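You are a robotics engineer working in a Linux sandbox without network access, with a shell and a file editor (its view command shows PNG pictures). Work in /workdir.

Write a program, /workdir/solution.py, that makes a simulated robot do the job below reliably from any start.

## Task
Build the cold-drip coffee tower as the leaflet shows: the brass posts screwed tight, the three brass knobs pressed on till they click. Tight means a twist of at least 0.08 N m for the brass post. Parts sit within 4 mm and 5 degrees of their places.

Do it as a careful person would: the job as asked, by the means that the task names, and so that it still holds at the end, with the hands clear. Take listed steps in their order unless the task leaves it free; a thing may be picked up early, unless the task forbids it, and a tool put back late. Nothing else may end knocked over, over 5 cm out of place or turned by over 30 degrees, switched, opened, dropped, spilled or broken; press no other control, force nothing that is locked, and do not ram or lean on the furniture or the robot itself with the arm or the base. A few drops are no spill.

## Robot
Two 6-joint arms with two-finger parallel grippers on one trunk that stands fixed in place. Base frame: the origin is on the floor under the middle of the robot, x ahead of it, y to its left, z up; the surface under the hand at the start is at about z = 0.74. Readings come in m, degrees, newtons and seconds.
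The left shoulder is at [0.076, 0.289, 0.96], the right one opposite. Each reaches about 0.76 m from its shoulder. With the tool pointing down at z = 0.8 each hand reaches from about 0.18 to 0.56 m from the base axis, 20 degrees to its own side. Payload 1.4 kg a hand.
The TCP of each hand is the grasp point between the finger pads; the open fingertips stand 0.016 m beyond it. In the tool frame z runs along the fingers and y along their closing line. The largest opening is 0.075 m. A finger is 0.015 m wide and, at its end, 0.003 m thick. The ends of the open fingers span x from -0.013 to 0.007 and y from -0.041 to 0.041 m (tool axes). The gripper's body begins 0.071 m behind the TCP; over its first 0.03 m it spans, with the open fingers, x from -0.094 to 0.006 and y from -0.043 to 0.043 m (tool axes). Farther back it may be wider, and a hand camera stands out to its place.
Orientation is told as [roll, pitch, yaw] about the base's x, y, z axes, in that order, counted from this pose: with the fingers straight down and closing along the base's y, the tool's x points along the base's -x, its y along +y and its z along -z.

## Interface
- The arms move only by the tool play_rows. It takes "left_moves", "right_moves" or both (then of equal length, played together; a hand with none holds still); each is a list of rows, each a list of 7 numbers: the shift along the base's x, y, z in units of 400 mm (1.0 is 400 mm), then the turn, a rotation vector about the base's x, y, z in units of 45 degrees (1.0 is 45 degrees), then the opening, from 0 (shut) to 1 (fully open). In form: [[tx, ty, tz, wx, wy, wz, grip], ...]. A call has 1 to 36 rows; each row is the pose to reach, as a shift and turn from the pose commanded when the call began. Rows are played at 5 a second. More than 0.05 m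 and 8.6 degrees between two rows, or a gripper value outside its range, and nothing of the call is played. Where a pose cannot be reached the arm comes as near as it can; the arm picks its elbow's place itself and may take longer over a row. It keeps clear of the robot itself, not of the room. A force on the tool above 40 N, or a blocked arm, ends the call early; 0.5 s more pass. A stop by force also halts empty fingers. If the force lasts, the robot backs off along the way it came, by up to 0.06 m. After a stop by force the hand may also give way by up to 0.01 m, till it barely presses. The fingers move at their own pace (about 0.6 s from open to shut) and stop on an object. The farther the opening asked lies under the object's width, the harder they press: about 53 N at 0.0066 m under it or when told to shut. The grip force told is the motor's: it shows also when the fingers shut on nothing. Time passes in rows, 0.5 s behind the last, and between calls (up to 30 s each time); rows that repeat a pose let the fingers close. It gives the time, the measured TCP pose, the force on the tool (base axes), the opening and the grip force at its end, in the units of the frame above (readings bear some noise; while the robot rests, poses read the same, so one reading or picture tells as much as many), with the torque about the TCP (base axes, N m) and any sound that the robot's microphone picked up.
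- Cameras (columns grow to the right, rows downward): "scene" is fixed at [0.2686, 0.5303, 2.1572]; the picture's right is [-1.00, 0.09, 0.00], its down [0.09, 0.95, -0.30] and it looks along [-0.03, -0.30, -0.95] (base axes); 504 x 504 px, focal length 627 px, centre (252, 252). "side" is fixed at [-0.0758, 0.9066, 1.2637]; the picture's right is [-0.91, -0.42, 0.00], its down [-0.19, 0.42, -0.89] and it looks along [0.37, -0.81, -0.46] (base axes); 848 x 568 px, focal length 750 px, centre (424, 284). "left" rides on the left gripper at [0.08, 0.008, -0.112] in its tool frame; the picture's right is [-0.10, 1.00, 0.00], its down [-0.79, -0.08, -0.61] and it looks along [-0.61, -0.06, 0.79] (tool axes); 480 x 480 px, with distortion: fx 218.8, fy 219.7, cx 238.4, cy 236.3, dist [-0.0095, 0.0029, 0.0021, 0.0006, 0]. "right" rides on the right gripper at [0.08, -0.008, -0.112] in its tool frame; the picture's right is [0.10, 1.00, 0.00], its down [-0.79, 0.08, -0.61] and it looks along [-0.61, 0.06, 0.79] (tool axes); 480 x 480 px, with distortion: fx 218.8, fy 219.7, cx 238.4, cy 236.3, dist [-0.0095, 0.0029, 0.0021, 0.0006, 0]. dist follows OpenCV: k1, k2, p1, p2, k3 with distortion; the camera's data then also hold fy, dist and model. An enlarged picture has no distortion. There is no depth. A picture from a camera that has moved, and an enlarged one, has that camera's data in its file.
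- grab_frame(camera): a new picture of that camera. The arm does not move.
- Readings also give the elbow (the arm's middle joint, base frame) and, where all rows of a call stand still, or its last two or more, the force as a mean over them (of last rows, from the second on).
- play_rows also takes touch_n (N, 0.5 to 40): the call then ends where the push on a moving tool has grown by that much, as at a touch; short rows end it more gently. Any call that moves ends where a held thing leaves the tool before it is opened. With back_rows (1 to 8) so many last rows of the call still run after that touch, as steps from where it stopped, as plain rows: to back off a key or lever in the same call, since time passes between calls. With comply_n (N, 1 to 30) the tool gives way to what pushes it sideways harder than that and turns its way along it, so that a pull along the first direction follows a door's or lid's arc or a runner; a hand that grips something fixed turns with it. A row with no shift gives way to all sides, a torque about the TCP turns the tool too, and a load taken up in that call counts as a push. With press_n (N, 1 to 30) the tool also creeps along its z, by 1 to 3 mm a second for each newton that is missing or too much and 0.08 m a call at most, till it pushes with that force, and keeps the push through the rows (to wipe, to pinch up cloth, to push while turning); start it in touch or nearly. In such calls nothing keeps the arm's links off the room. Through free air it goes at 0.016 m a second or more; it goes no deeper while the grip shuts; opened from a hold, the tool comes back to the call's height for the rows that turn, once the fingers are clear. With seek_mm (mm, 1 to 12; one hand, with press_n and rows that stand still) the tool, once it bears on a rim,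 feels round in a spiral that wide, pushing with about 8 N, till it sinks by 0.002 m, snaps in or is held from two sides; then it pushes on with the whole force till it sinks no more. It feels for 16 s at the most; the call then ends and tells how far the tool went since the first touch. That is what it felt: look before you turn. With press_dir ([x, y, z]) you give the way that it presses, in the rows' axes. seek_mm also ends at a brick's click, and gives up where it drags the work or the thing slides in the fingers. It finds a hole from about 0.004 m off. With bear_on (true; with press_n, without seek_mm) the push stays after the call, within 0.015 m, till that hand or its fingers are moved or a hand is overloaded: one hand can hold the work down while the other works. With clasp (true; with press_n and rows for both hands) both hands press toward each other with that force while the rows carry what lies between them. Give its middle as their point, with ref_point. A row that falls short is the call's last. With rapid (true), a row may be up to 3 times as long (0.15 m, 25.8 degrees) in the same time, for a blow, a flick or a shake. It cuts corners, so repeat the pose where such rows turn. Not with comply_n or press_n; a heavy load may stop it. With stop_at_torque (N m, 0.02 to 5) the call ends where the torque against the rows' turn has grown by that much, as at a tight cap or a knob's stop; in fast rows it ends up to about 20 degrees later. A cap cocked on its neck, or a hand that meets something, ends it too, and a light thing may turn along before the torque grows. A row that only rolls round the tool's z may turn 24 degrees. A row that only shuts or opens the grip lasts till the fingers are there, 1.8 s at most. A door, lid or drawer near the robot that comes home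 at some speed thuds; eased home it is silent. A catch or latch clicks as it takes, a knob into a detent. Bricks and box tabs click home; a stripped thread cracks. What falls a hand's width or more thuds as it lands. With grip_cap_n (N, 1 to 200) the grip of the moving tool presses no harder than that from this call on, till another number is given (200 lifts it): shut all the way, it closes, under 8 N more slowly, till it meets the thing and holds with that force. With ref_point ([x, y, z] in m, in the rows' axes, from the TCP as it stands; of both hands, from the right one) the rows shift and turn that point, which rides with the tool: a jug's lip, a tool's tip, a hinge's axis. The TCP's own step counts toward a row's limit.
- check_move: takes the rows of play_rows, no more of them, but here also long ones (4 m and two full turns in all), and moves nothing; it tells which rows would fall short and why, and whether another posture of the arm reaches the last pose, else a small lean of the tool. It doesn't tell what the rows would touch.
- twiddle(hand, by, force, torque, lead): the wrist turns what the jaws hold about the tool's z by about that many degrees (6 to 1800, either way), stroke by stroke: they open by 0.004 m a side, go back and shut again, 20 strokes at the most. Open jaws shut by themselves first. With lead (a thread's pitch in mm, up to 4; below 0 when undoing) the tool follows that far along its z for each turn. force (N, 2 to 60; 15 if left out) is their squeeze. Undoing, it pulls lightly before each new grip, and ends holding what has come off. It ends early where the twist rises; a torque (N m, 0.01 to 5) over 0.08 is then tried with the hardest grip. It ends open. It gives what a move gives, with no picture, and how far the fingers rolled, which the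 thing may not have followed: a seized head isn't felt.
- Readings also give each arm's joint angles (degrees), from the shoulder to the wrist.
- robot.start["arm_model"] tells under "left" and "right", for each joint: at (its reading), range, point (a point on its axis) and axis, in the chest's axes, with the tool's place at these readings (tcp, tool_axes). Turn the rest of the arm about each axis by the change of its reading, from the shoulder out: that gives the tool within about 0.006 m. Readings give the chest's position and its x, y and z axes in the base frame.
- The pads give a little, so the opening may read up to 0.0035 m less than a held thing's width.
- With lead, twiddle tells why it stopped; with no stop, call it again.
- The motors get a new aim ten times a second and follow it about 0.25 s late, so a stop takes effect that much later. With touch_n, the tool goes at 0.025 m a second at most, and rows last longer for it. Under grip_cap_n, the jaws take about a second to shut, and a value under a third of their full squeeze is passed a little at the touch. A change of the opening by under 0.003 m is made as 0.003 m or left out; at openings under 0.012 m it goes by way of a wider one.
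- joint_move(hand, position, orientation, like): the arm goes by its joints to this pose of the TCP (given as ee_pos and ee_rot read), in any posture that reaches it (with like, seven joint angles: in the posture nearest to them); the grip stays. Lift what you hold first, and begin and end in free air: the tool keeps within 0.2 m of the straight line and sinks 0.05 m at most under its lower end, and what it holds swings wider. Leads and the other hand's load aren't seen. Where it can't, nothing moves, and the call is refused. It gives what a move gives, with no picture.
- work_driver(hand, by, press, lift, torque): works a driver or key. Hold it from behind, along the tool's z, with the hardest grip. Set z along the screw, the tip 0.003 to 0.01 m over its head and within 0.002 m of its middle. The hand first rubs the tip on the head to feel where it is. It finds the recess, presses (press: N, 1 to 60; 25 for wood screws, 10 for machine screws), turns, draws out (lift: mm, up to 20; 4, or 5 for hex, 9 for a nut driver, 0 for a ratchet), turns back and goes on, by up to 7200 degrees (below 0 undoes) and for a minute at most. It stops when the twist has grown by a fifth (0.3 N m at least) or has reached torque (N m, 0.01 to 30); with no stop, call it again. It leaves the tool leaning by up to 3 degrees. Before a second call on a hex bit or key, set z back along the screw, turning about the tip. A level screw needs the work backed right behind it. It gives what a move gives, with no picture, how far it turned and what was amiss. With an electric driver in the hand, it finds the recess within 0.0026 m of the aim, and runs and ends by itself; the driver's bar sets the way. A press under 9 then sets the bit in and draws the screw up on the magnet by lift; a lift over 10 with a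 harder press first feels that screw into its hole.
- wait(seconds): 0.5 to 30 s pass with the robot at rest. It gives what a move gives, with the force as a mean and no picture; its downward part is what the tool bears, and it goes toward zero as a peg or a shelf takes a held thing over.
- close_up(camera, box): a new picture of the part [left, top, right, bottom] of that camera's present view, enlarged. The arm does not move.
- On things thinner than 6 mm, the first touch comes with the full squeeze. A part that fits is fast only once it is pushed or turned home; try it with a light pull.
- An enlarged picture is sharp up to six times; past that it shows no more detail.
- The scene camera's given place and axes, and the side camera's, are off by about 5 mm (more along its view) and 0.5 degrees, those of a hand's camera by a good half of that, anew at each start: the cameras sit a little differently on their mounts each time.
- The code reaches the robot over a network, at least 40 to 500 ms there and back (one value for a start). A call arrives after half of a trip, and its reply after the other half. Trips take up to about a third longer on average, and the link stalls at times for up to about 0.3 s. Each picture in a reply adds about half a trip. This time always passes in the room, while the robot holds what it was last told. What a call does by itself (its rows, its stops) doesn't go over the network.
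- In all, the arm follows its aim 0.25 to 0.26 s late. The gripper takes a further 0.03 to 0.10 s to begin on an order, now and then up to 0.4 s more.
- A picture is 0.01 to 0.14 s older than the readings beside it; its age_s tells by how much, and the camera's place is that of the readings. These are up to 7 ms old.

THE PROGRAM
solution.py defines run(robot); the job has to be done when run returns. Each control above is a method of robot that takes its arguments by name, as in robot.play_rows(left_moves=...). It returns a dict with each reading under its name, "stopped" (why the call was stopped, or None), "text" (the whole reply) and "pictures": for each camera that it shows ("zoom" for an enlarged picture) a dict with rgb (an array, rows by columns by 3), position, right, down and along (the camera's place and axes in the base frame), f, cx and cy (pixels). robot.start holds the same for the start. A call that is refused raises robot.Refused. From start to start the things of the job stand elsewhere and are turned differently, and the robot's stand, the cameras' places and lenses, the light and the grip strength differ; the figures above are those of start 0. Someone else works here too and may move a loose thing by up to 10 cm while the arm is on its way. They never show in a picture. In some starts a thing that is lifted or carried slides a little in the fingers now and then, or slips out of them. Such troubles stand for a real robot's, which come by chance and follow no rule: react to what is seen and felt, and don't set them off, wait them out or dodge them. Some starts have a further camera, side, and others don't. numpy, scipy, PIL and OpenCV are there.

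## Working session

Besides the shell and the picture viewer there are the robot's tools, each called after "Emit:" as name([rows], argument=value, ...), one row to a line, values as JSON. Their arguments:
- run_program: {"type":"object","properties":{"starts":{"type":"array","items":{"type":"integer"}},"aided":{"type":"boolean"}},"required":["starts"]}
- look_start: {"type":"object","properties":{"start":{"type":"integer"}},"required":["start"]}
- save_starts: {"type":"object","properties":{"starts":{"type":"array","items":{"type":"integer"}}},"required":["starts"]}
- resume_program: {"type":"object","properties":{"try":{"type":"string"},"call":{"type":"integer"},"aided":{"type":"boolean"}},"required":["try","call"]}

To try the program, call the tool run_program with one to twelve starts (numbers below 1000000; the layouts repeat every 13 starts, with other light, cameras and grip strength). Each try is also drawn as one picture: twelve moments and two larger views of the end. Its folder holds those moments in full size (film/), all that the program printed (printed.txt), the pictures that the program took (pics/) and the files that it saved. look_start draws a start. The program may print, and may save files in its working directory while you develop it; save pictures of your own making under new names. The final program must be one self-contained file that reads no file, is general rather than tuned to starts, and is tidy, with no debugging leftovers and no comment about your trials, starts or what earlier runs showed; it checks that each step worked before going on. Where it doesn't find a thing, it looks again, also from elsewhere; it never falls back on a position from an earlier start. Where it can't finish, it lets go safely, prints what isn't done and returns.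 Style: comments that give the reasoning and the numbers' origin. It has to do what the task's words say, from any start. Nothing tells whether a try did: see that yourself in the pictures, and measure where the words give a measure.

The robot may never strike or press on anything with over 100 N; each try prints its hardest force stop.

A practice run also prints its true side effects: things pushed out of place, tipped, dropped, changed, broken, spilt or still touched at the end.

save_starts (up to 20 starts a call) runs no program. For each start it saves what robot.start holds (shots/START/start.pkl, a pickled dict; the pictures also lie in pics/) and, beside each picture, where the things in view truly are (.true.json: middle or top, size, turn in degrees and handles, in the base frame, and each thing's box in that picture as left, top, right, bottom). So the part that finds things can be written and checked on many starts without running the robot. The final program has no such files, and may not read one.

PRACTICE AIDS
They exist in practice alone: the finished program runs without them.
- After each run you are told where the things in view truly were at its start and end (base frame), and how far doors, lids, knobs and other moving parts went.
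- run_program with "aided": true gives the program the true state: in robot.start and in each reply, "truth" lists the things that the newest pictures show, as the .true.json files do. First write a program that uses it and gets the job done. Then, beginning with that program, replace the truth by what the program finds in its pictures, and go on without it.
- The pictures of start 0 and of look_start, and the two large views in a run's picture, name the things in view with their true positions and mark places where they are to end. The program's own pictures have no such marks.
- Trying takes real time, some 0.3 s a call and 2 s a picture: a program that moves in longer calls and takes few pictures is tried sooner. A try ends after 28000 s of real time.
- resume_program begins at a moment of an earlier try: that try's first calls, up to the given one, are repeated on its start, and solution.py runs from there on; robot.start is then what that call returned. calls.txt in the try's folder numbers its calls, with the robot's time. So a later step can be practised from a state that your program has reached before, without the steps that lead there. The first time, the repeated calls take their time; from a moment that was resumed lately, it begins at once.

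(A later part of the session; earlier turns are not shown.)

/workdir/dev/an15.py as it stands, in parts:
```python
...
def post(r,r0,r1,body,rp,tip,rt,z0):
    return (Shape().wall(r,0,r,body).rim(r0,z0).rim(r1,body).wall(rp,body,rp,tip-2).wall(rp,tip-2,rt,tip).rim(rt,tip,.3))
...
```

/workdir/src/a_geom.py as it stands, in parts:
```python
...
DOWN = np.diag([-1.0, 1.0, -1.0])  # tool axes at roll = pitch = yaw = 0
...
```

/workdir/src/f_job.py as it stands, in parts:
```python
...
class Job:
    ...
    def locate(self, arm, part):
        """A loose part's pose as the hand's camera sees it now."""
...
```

```bash
cd /workdir; cat > dev/lp.sh <<'E'
#!/bin/bash
grep "DROPPED\|PINNED\|TRUTH\|STUDY\|SETBACK\|PICK.*lean [1-9]\|locate.* 0.[0-5]\|SET DOWN\|BLOCKING\|HANGS\|STOPPED\|found.*post.*lean [1-9]\|found.*post.*(0.[2-4]" /workdir/runs/$1/log.txt | sed -E 's/([0-9]{2,})\.[0-9]*/\1/g; s/ +/ /g; s/brass post/BR/; s/black post/BK/; s/!! //; s/^\[([0-9]+) [0-9]+\]/\1/; s/crossing.*//; s/SETBACK //; s/suits both.*//; s/, (True|False)//; s/(locate .. [0-9.]*).*/\1/; s/(TRUTH.*tilt [0-9]+).*/\1/' | cut -c1-${W:-110} | awk '/TRUTH/{k=$3 $4 $5 $6; if(s[k]++)next}1' | tr '\n' ';'; echo
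E
for s in 52 53 54 56; do echo "== $s"; dev/lp.sh 034_start$s; done
```

```text
== 52
10 found BK [182 200 799 ] lean 0 yaw 0 [(0.47)];140 found BK [182 200 799 ] lean 0 yaw 0 [(0.47)];144 locate BR 0.65;159 PINNED 0.0;159 Lost('the BR has slipped from the fingers');233 found BR [291 265 745] lean 87 yaw 77 [(0.85)];233 found BK [182 200 799 ] lean 0 yaw 0 [(0.47)];234 TRUTH BR [301 261 748 ] tilt 90;238 locate BR 0.7;243 locate BR 0.74;284 locate BR 0.74;287 locate BR 0.76;296 DROPPED lift BR;296 Lost('dropped');297 HANGS;299 SET DOWN BR [330 20 740] 0.03926349764816597 tilt 23;387 found BR [296 263 746] lean 88 yaw 76 [(0.84)];387 found BK [182 200 799 ] lean 0 yaw 0 [(0.46)];388 TRUTH BR [336 16 796 ] tilt 0;391 locate BR 0.71;394 locate BR 0.73;427 STUDY BR 0.72 [292 261 746] lean 90 yaw 76 ;427 BLOCKING 8.211961845547425 [('knob', array([334 , 56]))];432 locate knob 0.57 [-4.7 -0.24 0.75 0.01 0.01 -0. ];442 SET DOWN knob [360 50 740] 0.0397101904707227 tilt 15;450 PICK BR left cost 2.54 tilt 30 [278 206 746] lean 90 to lean 0;467 SET DOWN BR [280 100 740] 0.534844863124698 tilt -60;482 locate BR 0.71;517 locate BK 0.6;520 locate BK 0.67;530 DROPPED way BK;608 found BK [182 200 799 ] lean 0 yaw 0 [(0.46)];608 found BK [ 339 -160 777 ] lean 69 yaw -120 [(0.4)];609 TRUTH BK [180 357 755 ] tilt 106;612 locate BK 0.6;623 DROPPED lift BK;706 found BK [182 200 799 ] lean 0 yaw 0 [(0.48)];706 found BK [ 341 -160 786 ] lean 51 yaw -127 [(0.39)];714 STUDY BK 0.24 [ 331 -134 765] lean 95 yaw 57 ;714 Lost('the BK is not where it was');795 found BK [ 160 -159 805] lean 52 yaw -80 [(0.63)];795 found BK [ 158 -112 799] lean 19 yaw 53 [(0.49)];803 STUDY BK 0.51 [ 157 -159 796] lean 90 yaw -89 ;803 Lost('no grasp of the BK ;884 found BK [182 200 799 ] lean 0 yaw 0 [(0.48)];884 found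 BK [516 480 790] lean 27 yaw -92 [(0.43)];891 STUDY BK 0.18 [527 509 811 ] lean 74 yaw -72 ;891 Lost('the BK is not where it was');964 found BK [182 200 799 ] lean 0 yaw 0 [(0.48)];964 found BK [301 232 799 ] lean 0 yaw 0 [(0.41)];
== 53
10 found BK [398 323 799 ] lean 0 yaw 0 [(0.41)];147 locate BR 0.72;157 DROPPED lift BR;157 Lost('dropped');236 locate BR 0.72;266 locate BR 0.7;277 DROPPED way BR;277 Lost('dropped');362 locate BR 0.7;398 locate BR 0.71;409 PINNED 0.0046;409 HANGS;442 locate BK 0.8;454 DROPPED way BK;538 locate BK 0.79;549 DROPPED lift BK;632 found BK [351 56 797] lean 32 yaw -145 [(0.34)];633 TRUTH BK [679 -35 8. ] tilt 90;639 STUDY BK 0.23 [332 77 790] lean 52 yaw 174 ;639 Lost('the BK is not where it was');720 found BK [ 157 -131 793 ] lean 12 yaw 26 [(0.48)];728 STUDY BK 0.54 [ 159 -122 802] lean 93 yaw -91 ;728 Lost('no grasp of the BK ;810 found BK [349 -14 795 ] lean 15 yaw -109 [(0.35)];817 STUDY BK 0.17 [367 -23 803] lean 19 yaw 31 ;817 Lost('the BK is not where it was');893 found BK [353 55 792] lean 48 yaw 107 [(0.34)];900 STUDY BK 0.22 [360 54 786] lean 16 yaw -112 ;900 Lost('the BK is not where it was');973 found BK [552 256 799 ] lean 0 yaw 0 [(0.34)];
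== 54
10 found BK [337 257 799 ] lean 0 yaw 0 [(0.47)];149 locate BR 0.67;162 DROPPED lift BR;162 Lost('dropped');238 found BR [326 113 804] lean 32 yaw -112 [(1.12)];239 TRUTH BR [331 120 809 ] tilt 32;242 locate BR 0.73;274 STUDY BR 0.31 [324 104 763] lean 83 yaw 67 ;274 Lost('the BR is not where it was');356 found BR [327 86 759] lean 92 yaw -110 [(0.88)];357 TRUTH BR [326 91 754 ] tilt 102;360 locate BR 0.72;371 DROPPED way BR;371 Lost('dropped');450 found BR [327 87 774] lean 70 yaw -110 [(0.68)];450 found BR [437 219 756 ] lean 87 yaw -143 [(0.58)];451 TRUTH BR [457 238 748 ] tilt 90;457 STUDY BR 0.54 [331 106 760] lean 79 yaw 71 ;457 PICK BR left cost 2.49 tilt 35 [313 54 749] lean 79 to lean 0;460 locate BR 0.49;469 SET DOWN BR [440 120 740] 1.672042158428547 tilt -44;485 locate BR 0.14;485 Lost('the BR is not where it was');568 found BR [446 230 757] lean 92 yaw 36 [(0.83)];568 found BR [402 18 772 ] lean 73 yaw -143 [(0.63)];569 TRUTH BR [425 57 748 ] tilt 90;575 STUDY BR 0.39 [401 38 748] lean 96 yaw -148 ;575 PICK BR right cost 2.19 tilt 50 [449 68 754] lean 96 to lean 0;581 locate BR 0.22;581 Lost('the BR is not where it was');663 found BR [419 43 756] lean 89 yaw 27 [(1.01)];663 found BR [424 56 765] lean 86 yaw 28 [(0.92)];670 STUDY BR 0.75 [423 50 746] lean 90 yaw 27 ;670 BLOCKING 7.564081654062912 [('BR', array([375, 30]))];670 Lost('no grasp of the BR ;751 found BR [419 39 754] lean 92 yaw 28 [(0.74)];751 found BR [392 84 790] lean 52 yaw 171 [(0.56)];758 STUDY BR 0.22 [400 93 772] lean 92 yaw -150 ;758 Lost('the BR is not where it was');836 found BR [423 44 753] lean 91 yaw 27 [(0.89)];836 found BR [453 230 749] lean 92 yaw 36 [(0.87)];843 STUDY BR 0.69 [423 50 746] lean 90 yaw 27 ;843 PICK BR left cost 1.57 tilt -20 [373 24 746] lean 90 to lean 0;846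 locate BR 0.77;859 SET DOWN BR [ 420 -300 740] 0.31402463412121834 tilt 70;910 STUDY BR 0.71 [454 230 745] lean 90 yaw 36 ;910 PICK BR left cost 3.67 tilt -30 [409 196 745] lean 90 to lean 0;913 locate BR 0.74;926 PINNED 0.0;926 Lost('the BR has slipped from the fingers');1002 found BR [447 234 761] lean 92 yaw 43 [(0.78)];1003 TRUTH BR [460 244 748 ] tilt 90;1009 STUDY BR 0.73 [457 236 745] lean 90 yaw 44 ;1009 BLOCKING 7.157874557240753 [('dark shelf', array([536, 195]))];1012 locate dark shelf 0.73 [ 3.3 -2.14 -4.33 0.12 0.08 -0.05];1025 SET DOWN dark shelf [500 130 740] 0.04324002019138531 tilt 15;1035 PICK BR left cost 1.27 tilt -20 [416 197 745] lean 90 to lean 0;1038 locate BR 0.76;1049 SET DOWN BR [ 420 -300 740] 0.3133455018270809 tilt 70;1102 locate BK 0.75;1114 DROPPED way BK;1195 found BK [359 176 736] lean 78 yaw -48 [(0.51)];1196 TRUTH BK [361 180 761 ] tilt 90;1200 locate BK 0.78;1213 DROPPED lift BK;1217 SET DOWN BK [ 480 -290 740] 0.03822914836582251 tilt 25;1304 found BK [ 139 -165 796] lean 14 yaw 11 [(0.6)];1305 TRUTH BK [ 491 -280 785 ] tilt 0;1305 Lost('the BK is not where it was');1382 found BK [359 166 758] lean 91 yaw -48 [(0.47)];1389 STUDY BK 0.48 [357 172 759 ] lean 90 yaw -50 ;1389 PICK BK left cost 2.77 tilt -30 [328 207 759] lean 90 to lean 0;1409 SET DOWN BK [ 400 -280 740] 0.07224900284712142 tilt 61;1423 TRUTH BK [ 399 -275 785 ] tilt 0;
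== 56
10 found BK [366 162 799 ] lean 0 yaw 0 [(0.49)];10 found BK [347 113 799 ] lean 0 yaw 0 [(0.48)];150 locate BR 0.64;165 DROPPED way BR;165 Lost('dropped');239 found BR [426 149 804] lean 11 yaw -120 [(1.03)];244 locate BR 0.64;276 locate BR 0.73;287 DROPPED lift BR;287 Lost('dropped');365 found BR [391 162 804] lean 36 yaw -172 [(0.85)];366 TRUTH BK [356 153 800 ] tilt 12;366 TRUTH BR [384 148 804 ] tilt 41;369 locate BR 0.74;403 STUDY BR 0.73 [386 159 802] lean 41 yaw 151 ;403 PICK BR left cost 0.99 tilt 5 [418 141 759] lean 41 to lean 0;406 locate BR 0.69;417 PINNED 0.0;417 Lost('the BR has slipped from the fingers');495 found BR [388 161 759] lean 91 yaw -41 [(0.7)];496 TRUTH BR [371 172 761 ] tilt 90;502 STUDY BR 0.7 [375 182 759 ] lean 90 yaw 138 ;502 BLOCKING 9.0602736336551 [('dark shelf', array([590, 136]))];505 locate dark shelf 0.78 [ 0.99 -5.46 -4.86 0.14 0.14 0.06];518 SET DOWN dark shelf [570 190 740] 0.04149199533733582 tilt 30;527 PICK BR left cost 6.67 tilt 50 [416 144 759] lean 90 to lean 0;542 SET DOWN BR [530 50 740] 1.0379963111824735 tilt -39;556 locate BR 0.76;591 locate BK 0.7;604 DROPPED way BK;687 found BK [545 481 770] lean 72 yaw -108 [(0.37)];688 TRUTH BK [303 41 748 ] tilt 90;692 locate BK 0.7;705 DROPPED lift BK;786 found BK [151 87 764] lean 91 yaw -90 [(0.5)];786 found BK [152 27 766] lean 89 yaw 90 [(0.5)];787 TRUTH BK [454 256 748 ] tilt 90;794 STUDY BK 0.21 [152 95 757] lean 90 yaw -70 ;794 Lost('the BK is not where it was');875 found BK [349 -92 802] lean 12 yaw 76 [(0.41)];875 found BK [448 274 744] lean 88 yaw 60 [(0.39)];882 STUDY BK 0.48 [455 267 746] lean 90 yaw 61 ;882 PICK BK left cost 2.86 tilt -30 [433 228 746] lean 90 to lean 0;886 locate BK 0.77;899 SET DOWN BK [540 50 740] 0.28754725687107907 tilt 58;917 STUDY BK 0.29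 [ 374 -104 810] lean 49 yaw -144 ;917 Lost('the BK is not where it was');990 found BK [537 455 771] lean 69 yaw -112 [(0.38)];991 TRUTH BK [537 37 785 ] tilt 0;997 STUDY BK 0.17 [514 461 760] lean 16 yaw 129 ;997 Lost('the BK is not where it was');1073 found BK [351 -21 796] lean 33 yaw 150 [(0.36)];1081 STUDY BK 0.18 [363 -42 794] lean 19 yaw -150 ;1081 Lost('the BK is not where it was');
```

```bash
cd /workdir; wc -l src/*.py; ls dev | tr '\n' ' '
```

```text
   126 src/a_geom.py
   239 src/b_shapes.py
   193 src/c_vision.py
   162 src/c_vsurvey.py
   291 src/d_arm.py
   148 src/e_room.py
  1062 src/f_job.py
  2221 total
an1.py an10.py an11.py an12.py an13.py an14.py an15.py an16.py an17.py an18.py an19.py an2.py an20.py an21.py an22.py an23.py an24.py an3.py an30.py an31.py an32.py an33.py an34.py an35.py an36.py an37.py an38.py an39.py an4.py an40.py an41.py an42.py an43.py an44.py an45.py an46.py an47.py an48.py an49.py an5.py an50.py an51.py an52.py an53.py an6.py an60.py an61.py an62.py an63.py an64.py an65.py an66.py an67.py an68.py an69.py an7.py an70.py an71.py an72.py an73.py an74.py an75.py an76.py an77.py an78.py an79.py an8.py an80.py an81.py an82.py an83.py an84.py an85.py an86.py an9.py ba.pkl common.py drops.py ed.py exp1.py exp2.py exp3.py exp4.py exp5.py exp6.py exp7.py exp8.py final.py hook.py jl.py kin0.py lg.sh lib.py lp.sh m_41.py m_chk.py m_dip.py m_drop.py m_fric.py m_one.py m_post.py m_rep.py m_self.py m_short.py main.py mont.py names.py plan_all.py poses1.pkl resume.txt shapefit.py shots.py stat.py vis0.py 
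```

```bash
cd /workdir; cat src/c_vsurvey.py
```

```text
# -------------------------------------------------------------------- search

PATCH, STEP = 0.16, 2 * MM  # the table is searched patch by patch, in such steps
PATCHES = np.array([(x, y, TABLE) for x in 0.22 + PATCH * np.arange(4) for y in PATCH * np.arange(-3.5, 4)])


def tints(rgb, reference=(0, 0, 0)):
    """Brightness, red over green and green over blue, as logarithms."""
    r, g, b = np.moveaxis(np.log(rgb + np.float32(10)), -1, 0)
    # On overexposed wood the red is cut off; it is 0.19 over the green as a rule.
    r = np.where((rgb[..., 0] > 248) & (g - b > 0.12), np.maximum(r, g + 0.19), r)
    return np.stack([g, r - g, g - b], -1) - np.float32(reference)


def likeness(tint, colour):
    middle, spread = np.float32(colour)
    return np.exp(-0.5 * (((tint - middle) / spread) ** 2).sum(-1))


def tints_at(view, points, reference=(0, 0, 0)):
    return tints(view.colours(view.pixels(apply(inv(view.pose), points))[None])[0], reference)


def table_tint(views, x=0.4, y=0.0):
    """The usual tint of wood round this spot of the table."""
    grid = np.mgrid[x - 0.15:x + 0.15:0.01, y - 0.35:y + 0.35:0.01, TABLE:1].reshape(3, -1).T
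    samples = np.vstack([tints_at(view, grid)[view.uncovered(apply(inv(view.pose), grid))] for view in views])
    wood = samples[(samples[:, 1] > 0.05) & (samples[:, 2] > 0.08)]
    return np.median(wood, axis=0) if len(wood) else np.zeros(3)


def surroundings(kind, T):
    """Points of the table round a part."""
    x, y, _ = (T @ kind.centre)[:3, 3]
    return circle(kind.extent(T) + 15 * MM, TABLE if kind.tumbled(T) else T[2, 3], 16)[0] + (x, y, 0)


def leeway_of(kind, reach, height=2 * MM, lean=0.25 * DEG, turn=3 * DEG, T=np.eye(4)):
    """How far a part may be from T, where it is expected; a turn counts only if it shows."""
    spreads = [reach, reach, height, lean, lean, turn if kind.period or abs(T[2, 2]) < 0.9 else 1e-4]
    return block_diag(T[:3, :3].T, T[:3, :3].T) * spreads


def hints(view, kind, T, match, bare):
    """Likely places (vote, pose) of a kind in the patch round T.  Each edge and
    colour probe maps the patch into the picture by a homography."""
    count = int(PATCH / STEP) + 5
    world = inv(view.pose)
    lens = np.r_[np.c_[np.diag(view.focal), view.centre], [UP]]
    corner = -STEP * (count // 2) * np.array([1, 1, 0])

    def seen(image, point):
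        H = lens @ np.c_[STEP * world[:3, :2], apply(world, corner + point)]
        return cv2.warpPerspective(image, H, (count, count), flags=cv2.INTER_LINEAR | cv2.WARP_INVERSE_MAP)

    colour, around = (np.mean([seen(image, p) for p in probes], axis=0)
                      for image, probes in ((match, apply(T, kind.probes)), (bare, surroundings(kind, T))))
    votes = colour * np.minimum(around / 0.3, 1)
    if votes.max() < 0.03:
        return []
    shape, eye = kind.shape, apply(inv(T), view.pose[:3, 3])
    points, tangents, weights = shape.edges(eye)
    # Of a plate only the round middle counts here: its turn is not known yet.
    keep = ~hidden(points, eye, shape.solids, -0.3 * MM) & (np.hypot(*points.T[:2]) < 36 * MM)
    keep = np.flatnonzero(keep)[::1 + keep.sum() // 70]
    u, ahead = (view.pixels(apply(world @ T, (points + step * tangents)[keep])) for step in (0, 1e-4))
    strengths = view.strengths(max(2, round(1.5 * MM * view.focal[0] / norm(view.pose[:3, 3] - T[:3, 3]))))
    edge = sum(w * seen(strengths[k], p) for p, w, k in
               zip(apply(T, points[keep]), weights[keep], sectors((ahead - u)[:, ::-1] * (-1, 1))))
    votes = (votes * edge / weights[keep].sum()).astype(np.float32)
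    rows, columns = np.nonzero((votes == cv2.dilate(votes, np.ones((13, 13)))) & (votes > 0.03))
    return [(votes[r, c], pose(corner + STEP * np.array([c, r, 0])) @ T) for r, c in zip(rows, columns)]


def examine(view, kind, T, table):
    """Fit a kind at a hint: (merit, true pose)."""
    turns = np.arange(0, kind.period + DEG, 6 * DEG)
    propped = kind.post and kind.tumbled(T)
    leeway = leeway_of(kind, 4 * MM, *(8 * MM, 8 * DEG) * int(propped), turn=5 * DEG, T=T)
    starts = [inv(view.pose) @ T @ upright(yaw=turn) for turn in turns]
    rough = max((view.refine(kind.shape, S, leeway, spans=(3,)) for S in starts), key=lambda fit: fit.score)
    fit = view.refine(kind.shape, rough.T, leeway)
    found = view.pose @ fit.T
    own, round_it = (tints_at(view, probes, table) for probes in (apply(found, kind.probes), surroundings(kind, T)))
    usual = 0.25 if kind.colour is LEATHER else 0.55  # half of the carafe's collar is seen through glass
    colour, around = likeness(own, kind.colour).mean() / usual, likeness(round_it, BARE).mean() / 0.3
    rest = pose(rotation=T[:3, :3])
    found = found if propped else levelled(found @ inv(rest), T[2, 3]) @ rest
    return fit.score * min(colour, 1) * min(around, 1), found


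def vacant(view, kind, T, taken):
    """Whether a part at T would be clear of those `taken` (kind, pose), on the table and in the picture."""
    share, gap = (0.6, 0) if kind.tumbled(T) else (0.7, 0.012)  # a part that rolls comes to rest against another
    for other, at in taken:
        if apart(T @ kind.centre, at @ other.centre) < share * (kind.radius + other.radius) + gap:
            return False
    cover = [(other.bulk, inv(view.pose) @ at) for other, at in taken]
    probes = apply(inv(view.pose) @ T, kind.look(T).probes)
    if kind.post and kind.tumbled(T):  # end on it would match any spot, in front of another post that post
        likes = [thing for thing, (other, _) in zip(cover, taken) if other is kind]
        if abs(unit(T[:3, 3] - view.pose[:3, 3]) @ T[:3, 2]) > 0.92 or view.uncovered(2 * probes, likes).mean() < 0.4:
            return False
    return view.uncovered(probes, cover).mean() > 0.4


def choose(finds, wanted, taken, least):
    """The best finds that do not contradict each other, as (kind, pose).  Plates
    go first at like merit: their long outline is seldom matched by chance."""
    found = []
    for merit, T, kind, view in sorted(finds, key=lambda find: -find[0] * (1 + 0.4 * find[2].plate)):
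        lacking = wanted[kind] - sum(other is kind for other, _ in found)
        if merit > least and lacking and vacant(view, kind, T, taken + found):
            found.append((kind, T))
    return found


def near(kind, A, B):
    """Whether two poses are much the same."""
    return apart(A @ kind.centre, B @ kind.centre) < 0.015 and A[:3, 2] @ B[:3, 2] > 0.9


def detect(sights, wanted, taken, stands, fallen=()):
    """Try the wanted kinds {kind: how many} in one camera's sights (enlarged picture, its
    patches), those `fallen` also in all other poses.  Gives finds: (merit, pose, kind, picture)."""
    table, finds = table_tint([view for view, _ in sights]), []
    places = {(kind, down): [] for down in (False, True) for kind in wanted if kind in fallen or not down}
    for view, patches in sights:
        tint = tints(view.rgb, table)
        bare = likeness(tint, BARE)
        for (kind, down), found in places.items():
            look = kind.side if down else kind
            match = likeness(tint, look.colour)
            for patch, rest in product(patches, kind.tumbles(YAWS) if down else [pose((kind.floor - TABLE) * UP)]):
                found += [(vote, T, view) for vote, T in hints(view, look, pose(patch) @ rest, match, bare)
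                          if stands[cell(apply(T, kind.hull))].max() < TABLE + 0.06]  # the leaflets show parts, too
        view.known_strengths.clear()  # they take much memory
    for (kind, down), found in places.items():
        sure, best = taken + choose(finds, wanted, taken, 0.58), []
        for _, T, view in sorted(found, key=lambda place: -place[0])[:600 if down else 80]:
            if len(best) == (16 if down else 2 + 3 * wanted[kind]):
                break
            if sum(near(kind, T, other) for other, _ in best) < 3 and vacant(view, kind, T, sure):
                best.append((T, view))
        finds += [(*examine(view, kind.look(T), T, table), kind, view) for T, view in best]
    return finds


def weigh(cameras, wanted, taken, stands, fallen, vain):
    """All cameras' finds.  A place gains by what other cameras saw there, and loses by
    each `vain` visit to it.  The hands, which see more nearly, count more than the scene camera."""
    lists = [[(merit * (1 if view.cover else 0.8), T, kind, view)
              for merit, T, kind, view in detect(sights, wanted, taken, stands, fallen)]
             for sights in cameras if sights]

    def there(kind, T, entries):
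        return [entry for entry in entries if entry[2] is kind and near(kind, entry[1], T)]
    return [((merit + 0.4 * sum(max([t[0] for t in there(kind, T, others)], default=0)
                                for others in lists if others is not own)) * 0.6 ** len(there(kind, T, vain)),
             T, kind, view) for own in lists for merit, T, kind, view in own]
```

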